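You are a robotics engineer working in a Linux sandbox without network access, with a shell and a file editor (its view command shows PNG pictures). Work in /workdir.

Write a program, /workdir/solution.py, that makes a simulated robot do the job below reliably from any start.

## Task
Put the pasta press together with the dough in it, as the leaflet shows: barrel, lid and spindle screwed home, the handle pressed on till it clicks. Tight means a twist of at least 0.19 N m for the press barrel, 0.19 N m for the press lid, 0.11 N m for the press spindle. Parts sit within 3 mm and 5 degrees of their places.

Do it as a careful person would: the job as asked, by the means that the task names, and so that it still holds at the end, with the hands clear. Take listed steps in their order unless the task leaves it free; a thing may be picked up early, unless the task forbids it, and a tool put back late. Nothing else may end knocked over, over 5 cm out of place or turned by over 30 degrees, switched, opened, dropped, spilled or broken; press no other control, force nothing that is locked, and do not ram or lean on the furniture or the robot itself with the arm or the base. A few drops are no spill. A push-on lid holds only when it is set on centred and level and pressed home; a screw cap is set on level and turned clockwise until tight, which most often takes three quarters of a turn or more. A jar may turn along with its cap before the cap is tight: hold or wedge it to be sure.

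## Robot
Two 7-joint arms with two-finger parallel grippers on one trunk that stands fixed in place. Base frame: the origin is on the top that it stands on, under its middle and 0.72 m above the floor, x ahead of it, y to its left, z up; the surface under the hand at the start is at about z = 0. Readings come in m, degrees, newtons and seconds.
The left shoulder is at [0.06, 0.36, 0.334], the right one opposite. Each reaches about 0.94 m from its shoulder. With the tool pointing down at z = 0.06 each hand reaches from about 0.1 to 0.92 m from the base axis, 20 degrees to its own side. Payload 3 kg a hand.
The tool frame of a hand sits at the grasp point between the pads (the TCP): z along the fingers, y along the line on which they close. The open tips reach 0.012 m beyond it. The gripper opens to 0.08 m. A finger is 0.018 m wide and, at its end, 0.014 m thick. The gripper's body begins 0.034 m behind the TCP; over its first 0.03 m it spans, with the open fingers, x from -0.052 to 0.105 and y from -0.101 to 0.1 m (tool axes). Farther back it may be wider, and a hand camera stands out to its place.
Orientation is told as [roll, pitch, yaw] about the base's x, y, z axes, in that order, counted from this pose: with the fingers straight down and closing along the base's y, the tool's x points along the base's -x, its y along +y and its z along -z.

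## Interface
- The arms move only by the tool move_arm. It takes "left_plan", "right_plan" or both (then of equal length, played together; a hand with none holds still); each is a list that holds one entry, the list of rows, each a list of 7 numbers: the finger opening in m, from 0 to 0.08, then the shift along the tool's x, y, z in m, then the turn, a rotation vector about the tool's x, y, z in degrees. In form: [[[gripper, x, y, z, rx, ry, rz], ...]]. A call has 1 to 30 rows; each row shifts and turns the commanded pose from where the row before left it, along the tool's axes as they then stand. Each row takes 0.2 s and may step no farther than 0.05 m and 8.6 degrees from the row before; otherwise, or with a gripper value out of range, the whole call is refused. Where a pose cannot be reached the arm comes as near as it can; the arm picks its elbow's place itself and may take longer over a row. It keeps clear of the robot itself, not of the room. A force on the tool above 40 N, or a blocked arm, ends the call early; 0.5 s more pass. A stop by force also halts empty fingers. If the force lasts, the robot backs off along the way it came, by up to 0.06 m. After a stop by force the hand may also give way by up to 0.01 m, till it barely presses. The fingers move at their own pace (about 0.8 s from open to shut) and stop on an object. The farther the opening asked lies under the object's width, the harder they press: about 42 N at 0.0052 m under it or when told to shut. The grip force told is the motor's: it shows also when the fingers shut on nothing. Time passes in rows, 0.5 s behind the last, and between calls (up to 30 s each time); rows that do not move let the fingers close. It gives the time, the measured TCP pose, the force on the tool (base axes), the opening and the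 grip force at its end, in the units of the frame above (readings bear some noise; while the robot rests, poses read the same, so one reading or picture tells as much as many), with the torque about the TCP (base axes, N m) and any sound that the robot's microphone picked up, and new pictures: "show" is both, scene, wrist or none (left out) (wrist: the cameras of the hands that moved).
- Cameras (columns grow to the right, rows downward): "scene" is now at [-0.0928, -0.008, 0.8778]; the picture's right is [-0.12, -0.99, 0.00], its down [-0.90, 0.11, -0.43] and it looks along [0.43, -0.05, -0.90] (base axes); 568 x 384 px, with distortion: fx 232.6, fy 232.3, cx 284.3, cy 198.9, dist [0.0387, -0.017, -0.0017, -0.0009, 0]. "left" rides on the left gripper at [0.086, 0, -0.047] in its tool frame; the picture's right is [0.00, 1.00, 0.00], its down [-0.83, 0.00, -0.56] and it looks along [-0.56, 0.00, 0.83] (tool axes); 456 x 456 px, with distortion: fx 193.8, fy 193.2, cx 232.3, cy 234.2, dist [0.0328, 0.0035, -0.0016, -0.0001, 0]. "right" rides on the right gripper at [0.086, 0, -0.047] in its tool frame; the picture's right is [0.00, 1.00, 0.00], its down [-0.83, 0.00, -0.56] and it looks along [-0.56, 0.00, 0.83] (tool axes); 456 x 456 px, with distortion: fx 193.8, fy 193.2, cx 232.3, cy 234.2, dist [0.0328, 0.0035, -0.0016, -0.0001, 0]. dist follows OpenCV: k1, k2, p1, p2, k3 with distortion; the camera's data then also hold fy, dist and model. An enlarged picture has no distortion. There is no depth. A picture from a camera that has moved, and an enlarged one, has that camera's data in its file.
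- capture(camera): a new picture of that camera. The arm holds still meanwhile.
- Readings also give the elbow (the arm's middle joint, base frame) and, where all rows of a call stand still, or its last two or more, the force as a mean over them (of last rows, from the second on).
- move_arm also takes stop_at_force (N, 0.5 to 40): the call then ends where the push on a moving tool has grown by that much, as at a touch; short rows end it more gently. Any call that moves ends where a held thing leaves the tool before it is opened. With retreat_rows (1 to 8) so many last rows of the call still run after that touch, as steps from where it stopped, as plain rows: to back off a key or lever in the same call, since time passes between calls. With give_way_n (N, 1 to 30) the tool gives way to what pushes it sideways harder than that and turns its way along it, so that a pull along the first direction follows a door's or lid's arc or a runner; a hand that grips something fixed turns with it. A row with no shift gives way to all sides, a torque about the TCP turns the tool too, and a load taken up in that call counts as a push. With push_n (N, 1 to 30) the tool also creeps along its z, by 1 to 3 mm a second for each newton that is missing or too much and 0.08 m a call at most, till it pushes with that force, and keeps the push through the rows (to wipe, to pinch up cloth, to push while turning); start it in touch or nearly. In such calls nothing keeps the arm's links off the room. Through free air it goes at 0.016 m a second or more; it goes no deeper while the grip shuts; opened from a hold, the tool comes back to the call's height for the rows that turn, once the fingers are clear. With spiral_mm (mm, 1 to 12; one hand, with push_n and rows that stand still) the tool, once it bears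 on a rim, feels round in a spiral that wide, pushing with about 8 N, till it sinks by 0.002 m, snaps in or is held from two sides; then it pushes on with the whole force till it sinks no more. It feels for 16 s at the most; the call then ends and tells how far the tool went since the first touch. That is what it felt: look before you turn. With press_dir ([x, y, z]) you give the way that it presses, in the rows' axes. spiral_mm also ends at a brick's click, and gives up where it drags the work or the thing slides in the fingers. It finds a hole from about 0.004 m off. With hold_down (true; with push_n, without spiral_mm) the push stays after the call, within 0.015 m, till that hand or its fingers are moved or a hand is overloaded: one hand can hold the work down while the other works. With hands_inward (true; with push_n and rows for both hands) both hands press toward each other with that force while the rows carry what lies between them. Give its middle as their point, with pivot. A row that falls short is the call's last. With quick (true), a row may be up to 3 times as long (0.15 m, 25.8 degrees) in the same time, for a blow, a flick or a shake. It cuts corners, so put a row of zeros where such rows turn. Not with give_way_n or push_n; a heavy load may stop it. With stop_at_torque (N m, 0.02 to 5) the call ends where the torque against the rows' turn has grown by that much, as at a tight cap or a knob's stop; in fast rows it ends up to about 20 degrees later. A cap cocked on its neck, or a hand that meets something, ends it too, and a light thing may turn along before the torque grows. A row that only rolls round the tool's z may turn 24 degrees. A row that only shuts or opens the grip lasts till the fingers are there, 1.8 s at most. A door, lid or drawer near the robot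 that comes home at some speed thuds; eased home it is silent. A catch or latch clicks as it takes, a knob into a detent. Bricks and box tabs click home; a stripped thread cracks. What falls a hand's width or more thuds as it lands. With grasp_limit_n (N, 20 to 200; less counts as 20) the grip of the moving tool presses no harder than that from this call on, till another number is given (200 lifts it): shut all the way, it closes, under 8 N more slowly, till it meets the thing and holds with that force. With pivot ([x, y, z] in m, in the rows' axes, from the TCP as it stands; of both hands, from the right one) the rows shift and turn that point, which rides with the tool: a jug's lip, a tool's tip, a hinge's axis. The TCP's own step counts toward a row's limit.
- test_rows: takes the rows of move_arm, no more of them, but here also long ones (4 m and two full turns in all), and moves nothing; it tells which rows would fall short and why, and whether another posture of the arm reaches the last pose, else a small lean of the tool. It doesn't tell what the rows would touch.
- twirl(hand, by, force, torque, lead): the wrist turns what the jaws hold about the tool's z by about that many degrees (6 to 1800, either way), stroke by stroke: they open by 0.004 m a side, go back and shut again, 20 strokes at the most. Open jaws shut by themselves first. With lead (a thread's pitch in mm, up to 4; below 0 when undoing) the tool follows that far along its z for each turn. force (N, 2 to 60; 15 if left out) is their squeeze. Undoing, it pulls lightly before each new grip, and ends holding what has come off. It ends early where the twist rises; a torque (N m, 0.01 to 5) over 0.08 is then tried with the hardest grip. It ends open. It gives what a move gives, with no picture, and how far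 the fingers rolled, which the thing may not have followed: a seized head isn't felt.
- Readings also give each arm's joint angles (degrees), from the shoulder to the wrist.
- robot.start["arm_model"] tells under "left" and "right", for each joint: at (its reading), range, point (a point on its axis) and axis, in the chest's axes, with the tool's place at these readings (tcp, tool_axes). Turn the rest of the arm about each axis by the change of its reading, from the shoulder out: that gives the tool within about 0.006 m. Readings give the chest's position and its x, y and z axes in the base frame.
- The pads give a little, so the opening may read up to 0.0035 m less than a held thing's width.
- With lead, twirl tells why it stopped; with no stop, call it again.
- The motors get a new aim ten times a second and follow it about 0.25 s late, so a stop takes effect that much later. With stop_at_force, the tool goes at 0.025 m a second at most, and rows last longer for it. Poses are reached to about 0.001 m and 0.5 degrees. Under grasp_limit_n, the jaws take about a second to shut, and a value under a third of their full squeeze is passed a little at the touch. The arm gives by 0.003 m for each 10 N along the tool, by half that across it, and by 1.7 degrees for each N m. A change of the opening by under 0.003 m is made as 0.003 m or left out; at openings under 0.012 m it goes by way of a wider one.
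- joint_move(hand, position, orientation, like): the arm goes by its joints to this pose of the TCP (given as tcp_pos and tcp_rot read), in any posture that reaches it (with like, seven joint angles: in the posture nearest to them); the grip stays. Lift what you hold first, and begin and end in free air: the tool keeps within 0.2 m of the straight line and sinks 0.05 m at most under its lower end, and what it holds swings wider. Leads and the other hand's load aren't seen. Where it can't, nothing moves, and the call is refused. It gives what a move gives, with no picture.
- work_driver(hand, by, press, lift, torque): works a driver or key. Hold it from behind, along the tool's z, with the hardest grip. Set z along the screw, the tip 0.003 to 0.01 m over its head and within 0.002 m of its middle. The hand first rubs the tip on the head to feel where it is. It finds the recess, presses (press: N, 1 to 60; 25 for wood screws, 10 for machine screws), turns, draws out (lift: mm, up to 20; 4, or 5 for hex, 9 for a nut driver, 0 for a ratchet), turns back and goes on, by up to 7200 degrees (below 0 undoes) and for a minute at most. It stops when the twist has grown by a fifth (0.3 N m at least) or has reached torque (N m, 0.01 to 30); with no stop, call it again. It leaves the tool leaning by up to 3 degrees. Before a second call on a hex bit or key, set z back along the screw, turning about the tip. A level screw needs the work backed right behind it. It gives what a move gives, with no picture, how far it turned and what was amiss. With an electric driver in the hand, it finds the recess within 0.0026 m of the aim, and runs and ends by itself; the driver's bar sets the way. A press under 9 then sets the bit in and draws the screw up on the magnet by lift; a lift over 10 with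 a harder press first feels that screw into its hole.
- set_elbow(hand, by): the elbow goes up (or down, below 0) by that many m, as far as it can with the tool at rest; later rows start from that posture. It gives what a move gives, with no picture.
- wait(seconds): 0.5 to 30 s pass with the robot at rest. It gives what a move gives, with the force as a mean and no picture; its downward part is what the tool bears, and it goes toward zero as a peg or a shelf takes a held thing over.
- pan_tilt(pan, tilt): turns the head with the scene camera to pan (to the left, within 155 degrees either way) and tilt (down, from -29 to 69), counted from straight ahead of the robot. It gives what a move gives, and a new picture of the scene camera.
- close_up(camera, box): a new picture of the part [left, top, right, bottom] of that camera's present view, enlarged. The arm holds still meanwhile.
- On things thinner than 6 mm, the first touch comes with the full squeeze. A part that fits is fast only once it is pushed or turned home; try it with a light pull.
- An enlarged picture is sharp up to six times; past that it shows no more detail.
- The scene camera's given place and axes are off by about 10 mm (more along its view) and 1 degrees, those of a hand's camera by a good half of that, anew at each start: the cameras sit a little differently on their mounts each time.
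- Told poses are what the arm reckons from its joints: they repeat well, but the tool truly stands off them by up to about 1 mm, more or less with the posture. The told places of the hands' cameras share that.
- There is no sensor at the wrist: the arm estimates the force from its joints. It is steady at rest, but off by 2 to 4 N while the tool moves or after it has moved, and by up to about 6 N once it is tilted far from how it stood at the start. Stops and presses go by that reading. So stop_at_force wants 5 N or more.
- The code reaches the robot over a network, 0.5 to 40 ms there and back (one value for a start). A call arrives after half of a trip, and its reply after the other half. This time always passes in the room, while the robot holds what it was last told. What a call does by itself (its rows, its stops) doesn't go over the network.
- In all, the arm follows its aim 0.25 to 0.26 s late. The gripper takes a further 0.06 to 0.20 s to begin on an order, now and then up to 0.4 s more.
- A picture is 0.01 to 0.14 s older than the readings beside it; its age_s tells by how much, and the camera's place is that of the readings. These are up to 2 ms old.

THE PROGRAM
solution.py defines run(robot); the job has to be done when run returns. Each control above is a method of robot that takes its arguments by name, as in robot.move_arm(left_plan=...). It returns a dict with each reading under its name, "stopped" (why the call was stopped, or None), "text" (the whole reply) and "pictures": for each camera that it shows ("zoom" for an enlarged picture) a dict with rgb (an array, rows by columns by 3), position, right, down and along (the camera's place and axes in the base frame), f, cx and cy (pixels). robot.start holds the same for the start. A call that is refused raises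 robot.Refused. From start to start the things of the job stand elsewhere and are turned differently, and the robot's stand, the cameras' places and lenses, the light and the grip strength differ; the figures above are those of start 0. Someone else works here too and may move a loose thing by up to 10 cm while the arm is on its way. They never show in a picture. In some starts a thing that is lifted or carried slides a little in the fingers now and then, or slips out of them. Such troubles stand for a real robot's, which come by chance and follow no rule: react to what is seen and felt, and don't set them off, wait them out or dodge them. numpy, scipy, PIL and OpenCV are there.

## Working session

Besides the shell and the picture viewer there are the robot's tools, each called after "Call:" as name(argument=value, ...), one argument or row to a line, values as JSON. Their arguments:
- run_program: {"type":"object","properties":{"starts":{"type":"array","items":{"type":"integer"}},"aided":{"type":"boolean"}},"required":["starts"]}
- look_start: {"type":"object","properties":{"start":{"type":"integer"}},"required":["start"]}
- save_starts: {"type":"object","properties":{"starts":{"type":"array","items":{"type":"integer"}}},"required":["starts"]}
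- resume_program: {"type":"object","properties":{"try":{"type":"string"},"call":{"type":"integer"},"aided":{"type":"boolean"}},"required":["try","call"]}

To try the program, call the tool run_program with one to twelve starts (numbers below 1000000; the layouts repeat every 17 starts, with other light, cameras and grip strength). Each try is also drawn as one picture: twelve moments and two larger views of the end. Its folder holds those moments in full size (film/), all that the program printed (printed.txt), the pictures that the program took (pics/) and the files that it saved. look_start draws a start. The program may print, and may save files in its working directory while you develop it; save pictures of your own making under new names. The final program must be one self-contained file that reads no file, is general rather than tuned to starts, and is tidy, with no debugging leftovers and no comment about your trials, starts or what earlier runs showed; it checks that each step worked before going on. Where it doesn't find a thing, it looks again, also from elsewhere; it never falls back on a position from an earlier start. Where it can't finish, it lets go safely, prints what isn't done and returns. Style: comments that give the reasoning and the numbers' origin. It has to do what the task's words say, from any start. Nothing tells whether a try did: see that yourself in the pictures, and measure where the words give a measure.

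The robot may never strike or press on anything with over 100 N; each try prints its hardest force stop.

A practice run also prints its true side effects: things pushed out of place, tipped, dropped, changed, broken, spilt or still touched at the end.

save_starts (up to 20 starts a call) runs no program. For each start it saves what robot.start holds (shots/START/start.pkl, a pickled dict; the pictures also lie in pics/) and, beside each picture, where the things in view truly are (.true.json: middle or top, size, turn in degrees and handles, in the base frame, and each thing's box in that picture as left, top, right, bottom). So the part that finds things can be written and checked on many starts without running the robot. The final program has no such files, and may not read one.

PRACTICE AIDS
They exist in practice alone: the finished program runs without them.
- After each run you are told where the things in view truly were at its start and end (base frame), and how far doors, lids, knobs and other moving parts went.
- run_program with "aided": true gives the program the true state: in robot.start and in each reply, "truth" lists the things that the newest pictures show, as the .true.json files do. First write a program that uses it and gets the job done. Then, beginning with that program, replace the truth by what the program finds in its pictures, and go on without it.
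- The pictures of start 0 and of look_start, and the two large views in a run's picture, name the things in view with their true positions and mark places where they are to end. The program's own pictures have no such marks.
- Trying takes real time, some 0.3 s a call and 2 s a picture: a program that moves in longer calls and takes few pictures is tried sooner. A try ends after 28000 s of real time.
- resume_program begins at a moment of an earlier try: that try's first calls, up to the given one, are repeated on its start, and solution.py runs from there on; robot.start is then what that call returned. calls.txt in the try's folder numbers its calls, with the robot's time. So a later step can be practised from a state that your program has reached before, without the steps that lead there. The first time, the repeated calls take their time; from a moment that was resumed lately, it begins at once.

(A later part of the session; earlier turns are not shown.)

```bash
cd /workdir/dev; for d in ../runs/047_start* ../runs/046_start* ../runs/048_start5108; do echo "== $d"; grep -E 'lead.: 4|aim_square|snap|click' $d/log.txt | sed -E "s/ +/ /g; s/ c[0-9]+\]/]/; s/'//g; s/\{hand.*lead: 4, torque: 0.29\}//; s/stopped: the twist.*/STOP/; s/stopped in row.*force on the tool[^|]*//" | tail -4 | cut -c1-170; done | head -130
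```

```text
== ../runs/047_start5101
[823] twirl  z 0.2764 F [0.5, -1.0, -2.1] Tz -0.08 w 0.0395 grip 0.0 fingers rolled: 1060.0 | strokes: 7
[871] twirl  z 0.2721 F [1.3, 2.3, -1.6] Tz -0.05 w 0.0403 grip 0.1 fingers rolled: 427.0 | strokes: 5 | STOP
[910] d075_aim_square w 0.33 at [0.4137 0.014 0.1932] tilt 0.0 yaw 89 
[932] move_arm {stop_at_force: 16} z 0.2895 F [-1.4, 2.0, -1.4] Tz -0.16 w 0.022 grip 38.3 heard: snap | stopped in row 9 (left hand): touch; s line, as far along as the 
== ../runs/047_start5102
[764] twirl  z 0.2752 F [-0.1, -2.0, 0.3] Tz 0.06 w 0.0393 grip 0.1 fingers rolled: 1070.0 | strokes: 7
[811] twirl  z 0.2702 F [-0.7, -1.7, -0.3] Tz -0.04 w 0.0399 grip 0.0 fingers rolled: 389.0 | strokes: 5 | STOP
[844] d075_aim_square w 0.55 at [ 0.3846 -0.0884 0.1928] tilt 0.0 yaw 60 
[860] move_arm {stop_at_force: 16} z 0.292 F [1.5, -0.4, 1.1] Tz -0.09 w 0.0218 grip 32.5 heard: snap | stopped in row 11 (left hand): touch; s line, as far along as the 
== ../runs/047_start5106
[1015] twirl  z 0.2794 F [-0.2, -1.8, 0.7] Tz -0.02 w 0.0402 grip 0.0 stops so far: 1, the hardest at 57 N | fingers rolled: 1170.0 | strokes: 7
[1052] twirl  z 0.2775 F [0.0, -1.2, 0.6] Tz -0.04 w 0.0394 grip 0.1 stops so far: 1, the hardest at 57 N | fingers rolled: 302.0 | strokes: 4 | STOP
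[1156] d095_aim_square w 0.61 at [ 0.407 -0.5036 0.1934] tilt 0.0 yaw 73 
[1188] move_arm {stop_at_force: 28} z 0.2925 F [1.2, 0.0, 0.8] Tz -0.02 w 0.0218 grip 37.1 heard: snap | stops so far: 1, the hardest at 57 N | stopped in row 14 (right h
== ../runs/047_start5107
[954] twirl  z 0.2774 F [0.9, -3.3, -1.3] Tz -0.02 w 0.0394 grip 0.0 fingers rolled: 1040.0 | strokes: 7
[1002] twirl  z 0.2733 F [-0.8, -1.3, -0.2] Tz -0.05 w 0.0394 grip 0.1 fingers rolled: 444.0 | strokes: 5 | STOP
[1050] d091_aim_square w 0.49 at [ 0.3565 -0.0112 0.1928] tilt 0.0 yaw 85 
[1067] move_arm {stop_at_force: 16} z 0.289 F [0.3, -0.2, 0.9] Tz 0.13 w 0.0221 grip 31.4 heard: snap | stopped in row 11 (right hand): touch; s line, as far along as the
== ../runs/047_start5108
[1397] d116_aim_square w 0.39 at [ 0.3601 -0.0848 0.1923] tilt 0.0 yaw 56 
[1401] d118_aim_square w 0.44 at [ 0.3602 -0.0847 0.1929] tilt 0.0 yaw 61 
[1426] >>> handle: it does not click
[1475] d126_aim_square w 0.56 at [ 0.3598 -0.0843 0.1927] tilt 0.0 yaw 62 
== ../runs/047_start5109
[727] twirl  z 0.2739 F [-0.1, 1.2, 1.6] Tz -0.05 w 0.0394 grip 0.0 fingers rolled: 1140.0 | strokes: 7
[765] twirl  z 0.2714 F [-0.7, -0.4, -0.1] Tz -0.12 w 0.0405 grip 0.1 fingers rolled: 326.0 | strokes: 4 | STOP
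[903] d082_aim_square w 0.60 at [ 0.3553 -0.1216 0.1936] tilt 0.0 yaw 129 
[922] move_arm {stop_at_force: 10} z 0.2911 F [-1.2, -1.9, -0.5] Tz 0.23 w 0.0219 grip 33.9 heard: snap | stops so far: 1, the hardest at 44 N | stopped in row 7 (right h
== ../runs/047_start5110
[813] twirl  z 0.2772 F [-0.2, 0.0, 0.4] Tz 0.11 w 0.0396 grip 0.1 fingers rolled: 950.0 | strokes: 6
[870] twirl  z 0.2707 F [0.6, 0.9, 0.0] Tz 0.04 w 0.0399 grip 0.0 fingers rolled: 544.0 | strokes: 6 | STOP
[906] d074_aim_square w 0.56 at [ 0.4065 -0.0497 0.1929] tilt 0.0 yaw 39 
[945] move_arm {stop_at_force: 22} z 0.29 F [-1.6, -0.4, 0.9] Tz 0.07 w 0.022 grip 33.7 heard: snap | stopped in row 13 (right hand): touch; s line, as far along as the t
== ../runs/047_start5111
[768] twirl  z 0.2753 F [0.8, 0.1, 0.3] Tz 0.04 w 0.0393 grip 0.0 fingers rolled: 1040.0 | strokes: 7
[816] twirl  z 0.2698 F [0.1, -0.2, -0.8] Tz -0.01 w 0.0399 grip 0.0 fingers rolled: 440.0 | strokes: 5 | STOP
[919] d092_aim_square w 0.44 at [ 0.4099 -0.0149 0.1927] tilt 0.0 yaw 60 
[945] move_arm {stop_at_force: 28} z 0.2901 F [-0.7, -0.5, 2.3] Tz 0.14 w 0.0218 grip 33.0 heard: snap | stopped in row 15 (right hand): touch; s line, as far along as th
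== ../runs/047_start5112
[905] twirl  z 0.2773 F [1.9, -0.7, 0.4] Tz 0.12 w 0.0392 grip 0.1 fingers rolled: 1060.0 | strokes: 7
[953] twirl  z 0.2727 F [0.7, 0.2, -1.0] Tz 0.03 w 0.0392 grip 0.1 fingers rolled: 403.0 | strokes: 5 | STOP
[986] d080_aim_square w 0.36 at [0.4166 0.0704 0.1932] tilt 0.0 yaw 85 
[1004] move_arm {stop_at_force: 16} z 0.2925 F [3.5, 0.6, -1.7] Tz 0.02 w 0.0217 grip 42.9 heard: snap | stopped in row 10 (left hand): touch; s line, as far along as the
== ../runs/047_start5113
[872] twirl  z 0.2749 F [2.7, 1.3, 1.2] Tz -0.06 w 0.0396 grip 0.0 fingers rolled: 1050.0 | strokes: 7
[921] twirl  z 0.2711 F [0.5, 1.8, 0.9] Tz -0.17 w 0.0403 grip 0.0 fingers rolled: 480.0 | strokes: 5 | STOP
[1162] d095_aim_square w 0.47 at [ 0.3525 -0.0191 0.1925] tilt 0.0 yaw 108 
[1184] move_arm {stop_at_force: 22} z 0.2903 F [-3.4, -4.6, 2.9] Tz -0.01 w 0.0216 grip 34.3 heard: snap | stopped in row 13 (right hand): touch; s line, as far along as 
== ../runs/047_start5114
[808] twirl  z 0.2752 F [0.9, 0.4, 1.1] Tz 0.21 w 0.0395 grip 0.1 fingers rolled: 1050.0 | strokes: 7
[856] twirl  z 0.2704 F [0.2, 1.2, 0.4] Tz -0.01 w 0.0395 grip 0.1 fingers rolled: 415.0 | strokes: 5 | STOP
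[905] d081_aim_square w 0.61 at [0.4143 0.0077 0.1932] tilt 0.0 yaw 107 
[924] move_arm {stop_at_force: 10} z 0.2926 F [-0.4, -0.2, 0.9] Tz 0.14 w 0.0217 grip 37.2 heard: snap | stopped in row 7 (right hand): touch; s line, as far along as the
== ../runs/047_start5115
[825] twirl  z 0.2741 F [-1.2, 0.2, 0.4] Tz 0.13 w 0.0393 grip 0.2 fingers rolled: 1130.0 | strokes: 7
[865] twirl  z 0.272 F [-1.4, 0.2, 0.2] Tz 0.21 w 0.0395 grip 0.0 fingers rolled: 343.0 | strokes: 4 | STOP
[909] d098_aim_square w 0.53 at [ 0.3255 -0.0202 0.1927] tilt 0.0 yaw 175 
[932] move_arm {stop_at_force: 22} z 0.2923 F [-1.1, 1.0, 2.1] Tz 0.27 w 0.0217 grip 38.4 heard: snap | stopped in row 12 (left hand): touch; s line, as far along as the 
== ../runs/046_start3400
[693] twirl  z 0.2759 F [-1.2, 0.6, 0.4] Tz 0.03 w 0.0393 grip 0.0 fingers rolled: 1000.0 | strokes: 7
[742] twirl  z 0.2717 F [0.6, 2.1, 0.1] Tz -0.05 w 0.0396 grip 0.1 fingers rolled: 480.0 | strokes: 5 | STOP
[772] d088_aim_square w 0.35 at [ 0.3895 -0.0368 0.1929] tilt 0.0 yaw -145 
[796] move_arm {stop_at_force: 22} z 0.2913 F [0.0, 1.2, 0.5] Tz -0.01 w 0.022 grip 34.0 heard: snap | stopped in row 14 (left hand): touch; s line, as far along as the t
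== ../runs/046_start3401
[905] twirl  z 0.2768 F [-1.0, 0.9, 1.8] Tz 0.05 w 0.0398 grip 0.1 fingers rolled: 1060.0 | strokes: 7
[952] twirl  z 0.2717 F [-0.4, -0.7, 0.8] Tz -0.04 w 0.0404 grip 0.0 fingers rolled: 414.0 | strokes: 5 | STOP
[999] d090_aim_square w 0.51 at [0.4137 0.0145 0.1933] tilt 0.0 yaw 92 
[1021] move_arm {stop_at_force: 22} z 0.2923 F [-1.9, -0.1, 4.2] Tz 0.0 w 0.0218 grip 37.1 heard: snap | stopped in row 13 (left hand): touch; s line, as far along as the
== ../runs/046_start3403
[886] twirl  z 0.275 F [-0.9, -0.2, -0.9] Tz -0.01 w 0.0393 grip 0.0 fingers rolled: 1050.0 | strokes: 7
[932] twirl  z 0.2699 F [1.3, -2.9, 1.0] Tz 0.0 w 0.0399 grip 0.1 fingers rolled: 405.0 | strokes: 5 | STOP
[971] d085_aim_square w 0.36 at [0.3525 0.0041 0.193 ] tilt 0.0 yaw 126 
[1000] move_arm {stop_at_force: 22} z 0.2901 F [0.1, -0.9, 1.3] Tz 0.01 w 0.0216 grip 38.1 heard: snap | stopped in row 13 (left hand): touch; s line, as far along as the
== ../runs/046_start3404
[702] twirl  z 0.2744 F [1.6, 0.5, 0.4] Tz -0.05 w 0.0392 grip 0.1 fingers rolled: 1180.0 | strokes: 7
[739] twirl  z 0.2713 F [0.3, -0.8, 1.0] Tz -0.13 w 0.0392 grip 0.0 fingers rolled: 312.0 | strokes: 4 | STOP
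[777] d070_aim_square w 0.50 at [0.3154 0.084 0.1928] tilt 0.0 yaw 178 
[797] move_arm {stop_at_force: 16} z 0.2903 F [-0.5, 1.7, 2.4] Tz -0.18 w 0.0218 grip 42.6 heard: snap | stopped in row 10 (left hand): touch; s line, as far along as the
== ../runs/046_start3405
[721] twirl  z 0.2758 F [-2.0, -1.1, 1.8] Tz 0.01 w 0.0394 grip 0.1 fingers rolled: 1040.0 | strokes: 7
[769] twirl  z 0.2715 F [-0.5, -2.0, -2.1] Tz 0.12 w 0.0394 grip 0.0 fingers rolled: 429.0 | strokes: 5 | STOP
[860] d089_aim_square w 0.39 at [ 0.4016 -0.0105 0.193 ] tilt 0.0 yaw 86 
[880] move_arm {stop_at_force: 16} z 0.2895 F [-0.4, -0.2, -0.9] Tz 0.15 w 0.0221 grip 37.3 heard: snap | stopped in row 10 (left hand): touch; s line, as far along as th
== ../runs/046_start3406
[1021] twirl  z 0.2748 F [-0.4, -0.1, -0.1] Tz 0.09 w 0.0393 grip 0.0 fingers rolled: 1170.0 | strokes: 7
[1060] twirl  z 0.2717 F [-1.0, 0.3, 0.0] Tz 0.11 w 0.0393 grip 0.1 fingers rolled: 326.0 | strokes: 4 | STOP
[1226] d095_aim_square w 0.46 at [ 0.4075 -0.5037 0.1936] tilt 0.0 yaw -2 
[1265] move_arm {stop_at_force: 16} z 0.2895 F [-0.6, 1.8, 1.3] Tz 0.06 w 0.0221 grip 44.4 heard: snap | stopped in row 10 (right hand): touch; s line, as far along as th
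== ../runs/046_start3407
[836] twirl  z 0.2763 F [1.2, 1.4, 1.0] Tz -0.06 w 0.0403 grip 0.0 fingers rolled: 950.0 | strokes: 6
[892] twirl  z 0.2703 F [1.2, 0.7, 1.9] Tz -0.22 w 0.0394 grip 0.0 fingers rolled: 534.0 | strokes: 6 | STOP
[938] d092_aim_square w 0.48 at [ 0.3481 -0.0141 0.1924] tilt 0.0 yaw 161 
[953] move_arm {stop_at_force: 10} z 0.2891 F [0.1, -0.9, 0.7] Tz 0.14 w 0.022 grip 33.9 heard: snap | stopped in row 8 (right hand): touch; s line, as far along as the t
== ../runs/046_start3409
[1002] twirl  z 0.2752 F [-0.3, 0.2, -0.4] Tz 0.08 w 0.0395 grip 0.1 fingers rolled: 1050.0 | strokes: 7
[1049] twirl  z 0.2702 F [-0.2, 1.8, 0.0] Tz -0.12 w 0.0398 grip 0.0 fingers rolled: 414.0 | strokes: 5 | STOP
[1166] d095_aim_square w 0.64 at [ 0.3551 -0.1221 0.1923] tilt 0.0 yaw 130 
[1181] move_arm {stop_at_force: 16} z 0.2919 F [-2.2, -0.6, -1.5] Tz -0.02 w 0.0218 grip 37.8 heard: snap | stops so far: 1, the hardest at 40 N | stopped in row 9 (right
== ../runs/046_start3412
== ../runs/046_start3413
[846] twirl  z 0.2741 F [-0.4, -0.5, -1.2] Tz 0.06 w 0.041 grip 0.0 fingers rolled: 1050.0 | strokes: 7
[892] twirl  z 0.2702 F [0.2, 0.1, 0.8] Tz -0.21 w 0.0406 grip 0.1 fingers rolled: 414.0 | strokes: 5 | STOP
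[988] d100_aim_square w 0.39 at [ 0.3529 -0.0199 0.1928] tilt 0.0 yaw 99 
[1009] move_arm {stop_at_force: 16} z 0.2893 F [0.6, -0.3, 0.0] Tz 0.12 w 0.0221 grip 32.9 heard: snap | stopped in row 10 (left hand): touch; s line, as far along as the
== ../runs/046_start3414
[862] twirl  z 0.275 F [-0.7, 0.4, 0.3] Tz 0.39 w 0.0396 grip 0.0 hardest press of base, trunk or arm so far: 46 N | stops so far: 3 | fingers rolled: 1050.0 | strokes: 7
[910] twirl  z 0.2703 F [0.0, -0.2, 0.3] Tz 0.33 w 0.04 grip 0.1 hardest press of base, trunk or arm so far: 46 N | stops so far: 3 | fingers rolled: 415.0 | strokes: 5 |
[961] d080_aim_square w 0.58 at [0.4148 0.0079 0.1933] tilt 0.0 yaw 111 
[982] move_arm {stop_at_force: 16} z 0.2917 F [-1.2, -1.1, -2.3] Tz 0.01 w 0.022 grip 31.4 heard: snap | hardest press of base, trunk or arm so far: 46 N | stops so far: 
== ../runs/046_start3416
[775] twirl  z 0.2768 F [-1.3, 1.6, 2.4] Tz -0.04 w 0.0391 grip 0.1 fingers rolled: 1040.0 | strokes: 7
[823] twirl  z 0.2725 F [-1.2, 2.7, 0.6] Tz -0.04 w 0.0393 grip 0.0 fingers rolled: 433.0 | strokes: 5 | STOP
[925] d095_aim_square w 0.58 at [ 0.3615 -0.1353 0.1933] tilt 0.0 yaw -124 
[952] move_arm {stop_at_force: 16} z 0.2919 F [1.2, 3.5, 0.1] Tz 0.08 w 0.0219 grip 43.5 heard: snap | stopped in row 10 (left hand): touch; s line, as far along as the t
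== ../runs/048_start5108
[858] twirl  z 0.2763 F [0.1, 1.0, 2.0] Tz -0.17 w 0.0392 grip 0.1 fingers rolled: 1040.0 | strokes: 7
[907] twirl  z 0.2747 F [1.6, -0.2, 1.3] Tz -0.27 w 0.0392 grip 0.0 fingers rolled: 481.0 | strokes: 5 | STOP
[953] d083_aim_square w 0.49 at [ 0.3599 -0.0847 0.1925] tilt 0.0 yaw 23 err [-0.1 0.3 -1.6] true 0/17
[972] move_arm {stop_at_force: 16} z 0.2915 F [-2.2, 0.6, 1.2] Tz 0.01 w 0.0218 grip 31.4 heard: snap | stopped in row 9 (left hand): touch; s line, as far along as the t
```

```bash
cd /workdir/dev; cat m.py; python3 m.py 47 5108 105 106 107 108 109 113 126 127; W=220 ./seg 47 5108 1300 1362 30
```

```text
import sys,glob,cv2,numpy as np
run=sorted(glob.glob(f'/workdir/runs/{int(sys.argv[1]):03d}_*'+(f'start{sys.argv[2]}' if sys.argv[2]!='-' else '')))[0]
ims=[]
for a in sys.argv[3:]:
    f=glob.glob(f'{run}/d{int(a):03d}_*.jpg')[0] if a.isdigit() else glob.glob(f'{run}/{a}')[0]
    im=cv2.imread(f);im=cv2.resize(im,(400,int(400*im.shape[0]/im.shape[1])),interpolation=cv2.INTER_AREA);cv2.putText(im,f.split('/')[-1][:-4],(3,14),0,0.5,(0,255,0),1);ims.append(im)
c=min(len(ims),3 if len(ims)!=4 else 2);M=np.zeros((400*((len(ims)+c-1)//c),400*c,3),np.uint8)
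for k,i in enumerate(ims): M[400*(k//c):400*(k//c)+i.shape[0],400*(k%c):400*(k%c)+400]=i
cv2.imwrite('/tmp/a.png',M)
[1310] grip handle asked 0.0 open 0.0222 N 31.1
[1312] d104_hand_handle w 0.59 at [0.4217 0.1943 0.3327] tilt 43.9 yaw -165 hold p[-1.3 -0.1 12.8] tilt -20.3 w22 open 0.0218 grip 30.9
[1312] NEXT handle merit -1.19 left hold p[-1.3 -0.1 12.8] tilt -20.3 w22 q [ 46. 8. 5. 99. 11. 90. -146.] seat 0.2878 [ 0.359 -0.0838] 
[1331] d105_hand_handle w 0.56 at [ 0.3692 -0.0867 0.3705] tilt 0.9 yaw 165 hold p[-1.5 -0.2 13.4] tilt -20.8 w22 open 0.0218 grip 31.6
[1331] d106_aim_square w 0.33 at [ 0.3596 -0.0844 0.1922] tilt 0.0 yaw 65 
[1337] d107_hand_handle w 0.63 at [ 0.3604 -0.0854 0.3104] tilt 0.4 yaw 155 hold p[-1.5 -0.5 13.8] tilt -21.4 w22 open 0.0218 grip 30.8
[1337] d108_aim_square w 0.54 at [ 0.3603 -0.0843 0.1933] tilt 0.0 yaw 63 
[1340] d109_hand_handle w 0.62 at [ 0.3599 -0.0838 0.2917] tilt 0.6 yaw 153 hold p[-1.5 -0.5 13.8] tilt -21.4 w22 open 0.0218 grip 31.0
[1342] {saf: 6} z 0.2983 F [-1.0, -0.2, -2.4] Tz 0.04 w 0.0218 grip 30.7  touch
[1344] {saf: 6} z 0.2903 F [-1.2, 1.3, -0.7] Tz 0.07 w 0.0218 grip 31.3  touch
[1346] {saf: 6} z 0.2902 F [-0.9, 0.4, -1.8] Tz 0.08 w 0.0218 grip 30.9  touch
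[1346] lowered [-0. -0.6 0.1] F [-0.9 0.4 -1.8]
[1348] {saf: 10} z 0.2902 F [-0.8, 1.2, -1.9] Tz 0.1 w 0.0218 grip 31.2  touch
[1350] {saf: 16} z 0.2901 F [-1.7, 0.9, -0.8] Tz 0.01 w 0.0218 grip 30.7  touch
[1353] {saf: 22} z 0.29 F [-1.5, -0.1, 0.0] Tz -0.17 w 0.0218 grip 30.5  touch
[1356] {saf: 28} z 0.2901 F [-2.1, -0.5, -0.2] Tz -0.13 w 0.0218 grip 30.5  touch
[1360] >>> handle: it does not click
[1362] NEXT handle merit -0.96 left hold p[-1.5 -0.5 13.8] tilt -21.4 w22 q [ 36. 9. 15. 98. 10. 91. -146.] seat 0.2878 [ 0.3603 -0.0843] 
```

View /tmp/a.png

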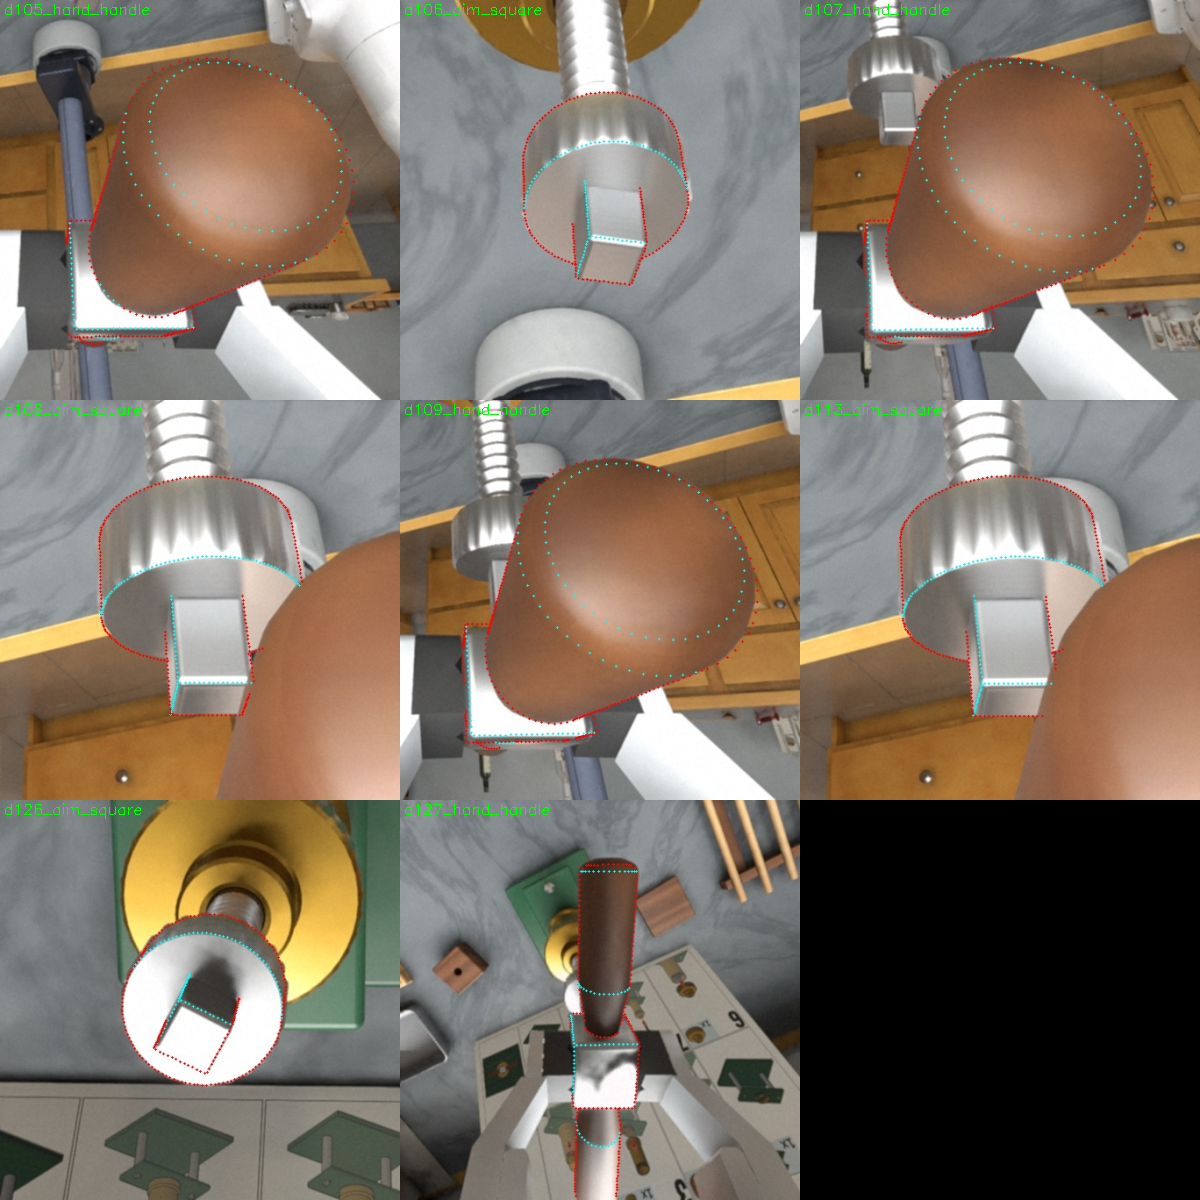

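```bash
cd /workdir/dev; for d in ../runs/04[0-8]_start* ../runs/03[0-9]_start*; do [ -f $d/log.txt ] || continue; s=$(grep -E 'heard: snap' $d/log.txt | head -1 | grep -oE "stop_at_force': [0-9]+|spiral"); h=$(grep -E 'hand_handle' $d/log.txt | tail -1 | grep -oE 'hold p.*w[0-9]+'); c=$(grep -c 'does not click' $d/log.txt); [ -n "$h" ] && echo "${d##*/} $h | $s | noclick $c"; done | sed -E 's/ +/ /g' | cut -c1-120
```

```text
041_start1700 hold p[-1.1 -0.2 15.7] tilt 1.7 w22 | stop_at_force': 28 | noclick 0
041_start1702 hold p[-1.1 -0.1 16.2] tilt -20.0 w22 | stop_at_force': 16 | noclick 0
041_start1703 hold p[ 0.2 0.1 15.6] tilt 0.5 w22 | stop_at_force': 22 | noclick 0
041_start1704 hold p[ 0.2 0.2 14.4] tilt 0.4 w22 | stop_at_force': 22 | noclick 0
041_start1707 hold p[ 0.4 -0. 14. ] tilt 0.5 w22 | stop_at_force': 16 | noclick 0
041_start1708 hold p[ 1.7 0.1 16.5] tilt 20.4 w22 | stop_at_force': 10 | noclick 0
041_start1709 hold p[ 1. 0.1 12.7] tilt -0.5 w22 | | noclick 0
041_start1710 hold p[-0.5 0.1 14.1] tilt 0.3 w22 | stop_at_force': 10 | noclick 0
041_start1711 hold p[-1. 0.2 15. ] tilt 1.1 w22 | stop_at_force': 10 | noclick 0
041_start1715 hold p[-1.9 -0. 16.2] tilt -19.9 w22 | stop_at_force': 16 | noclick 0
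046_start3400 hold p[-1.7 0.2 15.3] tilt -19.9 w22 | stop_at_force': 22 | noclick 0
046_start3401 hold p[-1.1 0.3 16.4] tilt -20.1 w22 | stop_at_force': 22 | noclick 0
046_start3403 hold p[-0.5 0.2 14.4] tilt 1.3 w22 | stop_at_force': 22 | noclick 0
046_start3404 hold p[-0.3 -0. 14.2] tilt -0.1 w22 | stop_at_force': 16 | noclick 0
046_start3405 hold p[ 0.2 0.2 13.9] tilt 0.3 w22 | stop_at_force': 16 | noclick 0
046_start3406 hold p[-0.1 0.1 13.8] tilt 0.2 w22 | stop_at_force': 16 | noclick 0
046_start3407 hold p[ 0. 0. 13.9] tilt 0.3 w22 | stop_at_force': 10 | noclick 0
046_start3409 hold p[ 1.6 0. 16.4] tilt 19.9 w22 | stop_at_force': 16 | noclick 0
046_start3413 hold p[ 0.3 0. 13.5] tilt 0.3 w22 | stop_at_force': 16 | noclick 0
046_start3414 hold p[ 2.1 0.2 15.9] tilt 20.0 w22 | stop_at_force': 16 | noclick 0
046_start3416 hold p[ 1.7 0.1 16.4] tilt 20.0 w22 | stop_at_force': 16 | noclick 0
047_start5101 hold p[ 0.7 0.1 13.4] tilt 0.4 w22 | stop_at_force': 16 | noclick 0
047_start5102 hold p[-1.8 0.2 16. ] tilt -19.9 w22 | stop_at_force': 16 | noclick 0
047_start5106 hold p[ 2.3 -0.2 16.1] tilt 18.8 w22 | stop_at_force': 28 | noclick 0
047_start5107 hold p[-0.5 -0.1 13.2] tilt 1.1 w22 | stop_at_force': 16 | noclick 0
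047_start5108 hold p[ 0.7 -0.1 20.4] tilt 20.0 w22 | | noclick 3
047_start5109 hold p[ 0.4 0.1 16. ] tilt 19.5 w22 | stop_at_force': 10 | noclick 0
047_start5110 hold p[ 0.2 0.1 14.1] tilt -0.3 w22 | stop_at_force': 22 | noclick 0
047_start5111 hold p[-0.1 -0.1 14.3] tilt 0.3 w22 | stop_at_force': 28 | noclick 0
047_start5112 hold p[-1.6 -0. 16.1] tilt -19.9 w22 | stop_at_force': 16 | noclick 0
047_start5113 hold p[ 1.6 -0. 14.8] tilt -0.8 w22 | stop_at_force': 22 | noclick 0
047_start5114 hold p[ 2.8 0.3 17.2] tilt 19.7 w22 | stop_at_force': 10 | noclick 0
047_start5115 hold p[ 1.5 0.3 16.9] tilt 21.0 w22 | stop_at_force': 22 | noclick 0
048_start5108 hold p[ 0.8 0.3 15.8] tilt 20.8 w22 | stop_at_force': 16 | noclick 0
031_start0 hold p[ 0.4 0.1 13.9] tilt -0.1 w22 | | noclick 0
031_start2 hold p[-2.4 0. 15.5] tilt -20.0 w22 | | noclick 0
031_start5 hold p[54. 0.3 14.6] tilt 0.5 w17 | | noclick 0
032_start10 hold p[-2.7 0.2 14.3] tilt -20.5 w22 | | noclick 0
032_start8 hold p[ 0.2 0.2 14.7] tilt -0.3 w22 | | noclick 0
033_start2 hold p[-1.3 0.1 16.2] tilt -19.6 w22 | stop_at_force': 16 | noclick 0
033_start5 hold p[ 1. 0.3 14.7] tilt -0.7 w22 | stop_at_force': 22 | noclick 0
036_start1 hold p[-3.1 0.1 16.6] tilt -19.8 w22 | stop_at_force': 10 | noclick 0
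036_start10 hold p[-0.1 0.1 14.2] tilt 0.3 w22 | stop_at_force': 22 | noclick 0
036_start11 hold p[-0.2 0.1 14.3] tilt 0.9 w22 | stop_at_force': 22 | noclick 0
036_start13 hold p[-1.9 -0. 16.9] tilt -20.4 w22 | stop_at_force': 10 | noclick 0
036_start7 hold p[ 0.5 0.1 14. ] tilt 0.2 w22 | stop_at_force': 16 | noclick 0
036_start8 hold p[-0.6 0.2 14. ] tilt -0.4 w22 | stop_at_force': 22 | noclick 0
039_start10 hold p[-0.3 0. 14.4] tilt -0.3 w22 | stop_at_force': 16 | noclick 0
039_start13 hold p[ 0.7 0. 14.5] tilt 0.6 w22 | stop_at_force': 16 | noclick 0
039_start14 hold p[ 1.4 0.3 16. ] tilt 18.7 w22 | stop_at_force': 10 | noclick 0
039_start15 hold p[ 0.5 0.1 16.2] tilt 19.5 w22 | stop_at_force': 16 | noclick 0
039_start16 hold p[-0.6 0.2 14.6] tilt -0.6 w22 | stop_at_force': 22 | noclick 0
039_start2 hold p[-2.1 0. 16.1] tilt -19.9 w22 | stop_at_force': 16 | noclick 0
039_start3 hold p[-0.6 0.1 14. ] tilt 0.2 w22 | stop_at_force': 22 | noclick 0
039_start4 hold p[-0.7 0.1 16.8] tilt 0.3 w22 | stop_at_force': 16 | noclick 0
039_start5 hold p[-0.5 0.3 14.1] tilt 0.4 w22 | stop_at_force': 22 | noclick 0
039_start6 hold p[-0.5 0.1 13.5] tilt 0.6 w22 | stop_at_force': 16 | noclick 0
039_start9 hold p[ 1.4 0.1 15.7] tilt 20.1 w22 | stop_at_force': 28 | noclick 0
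```

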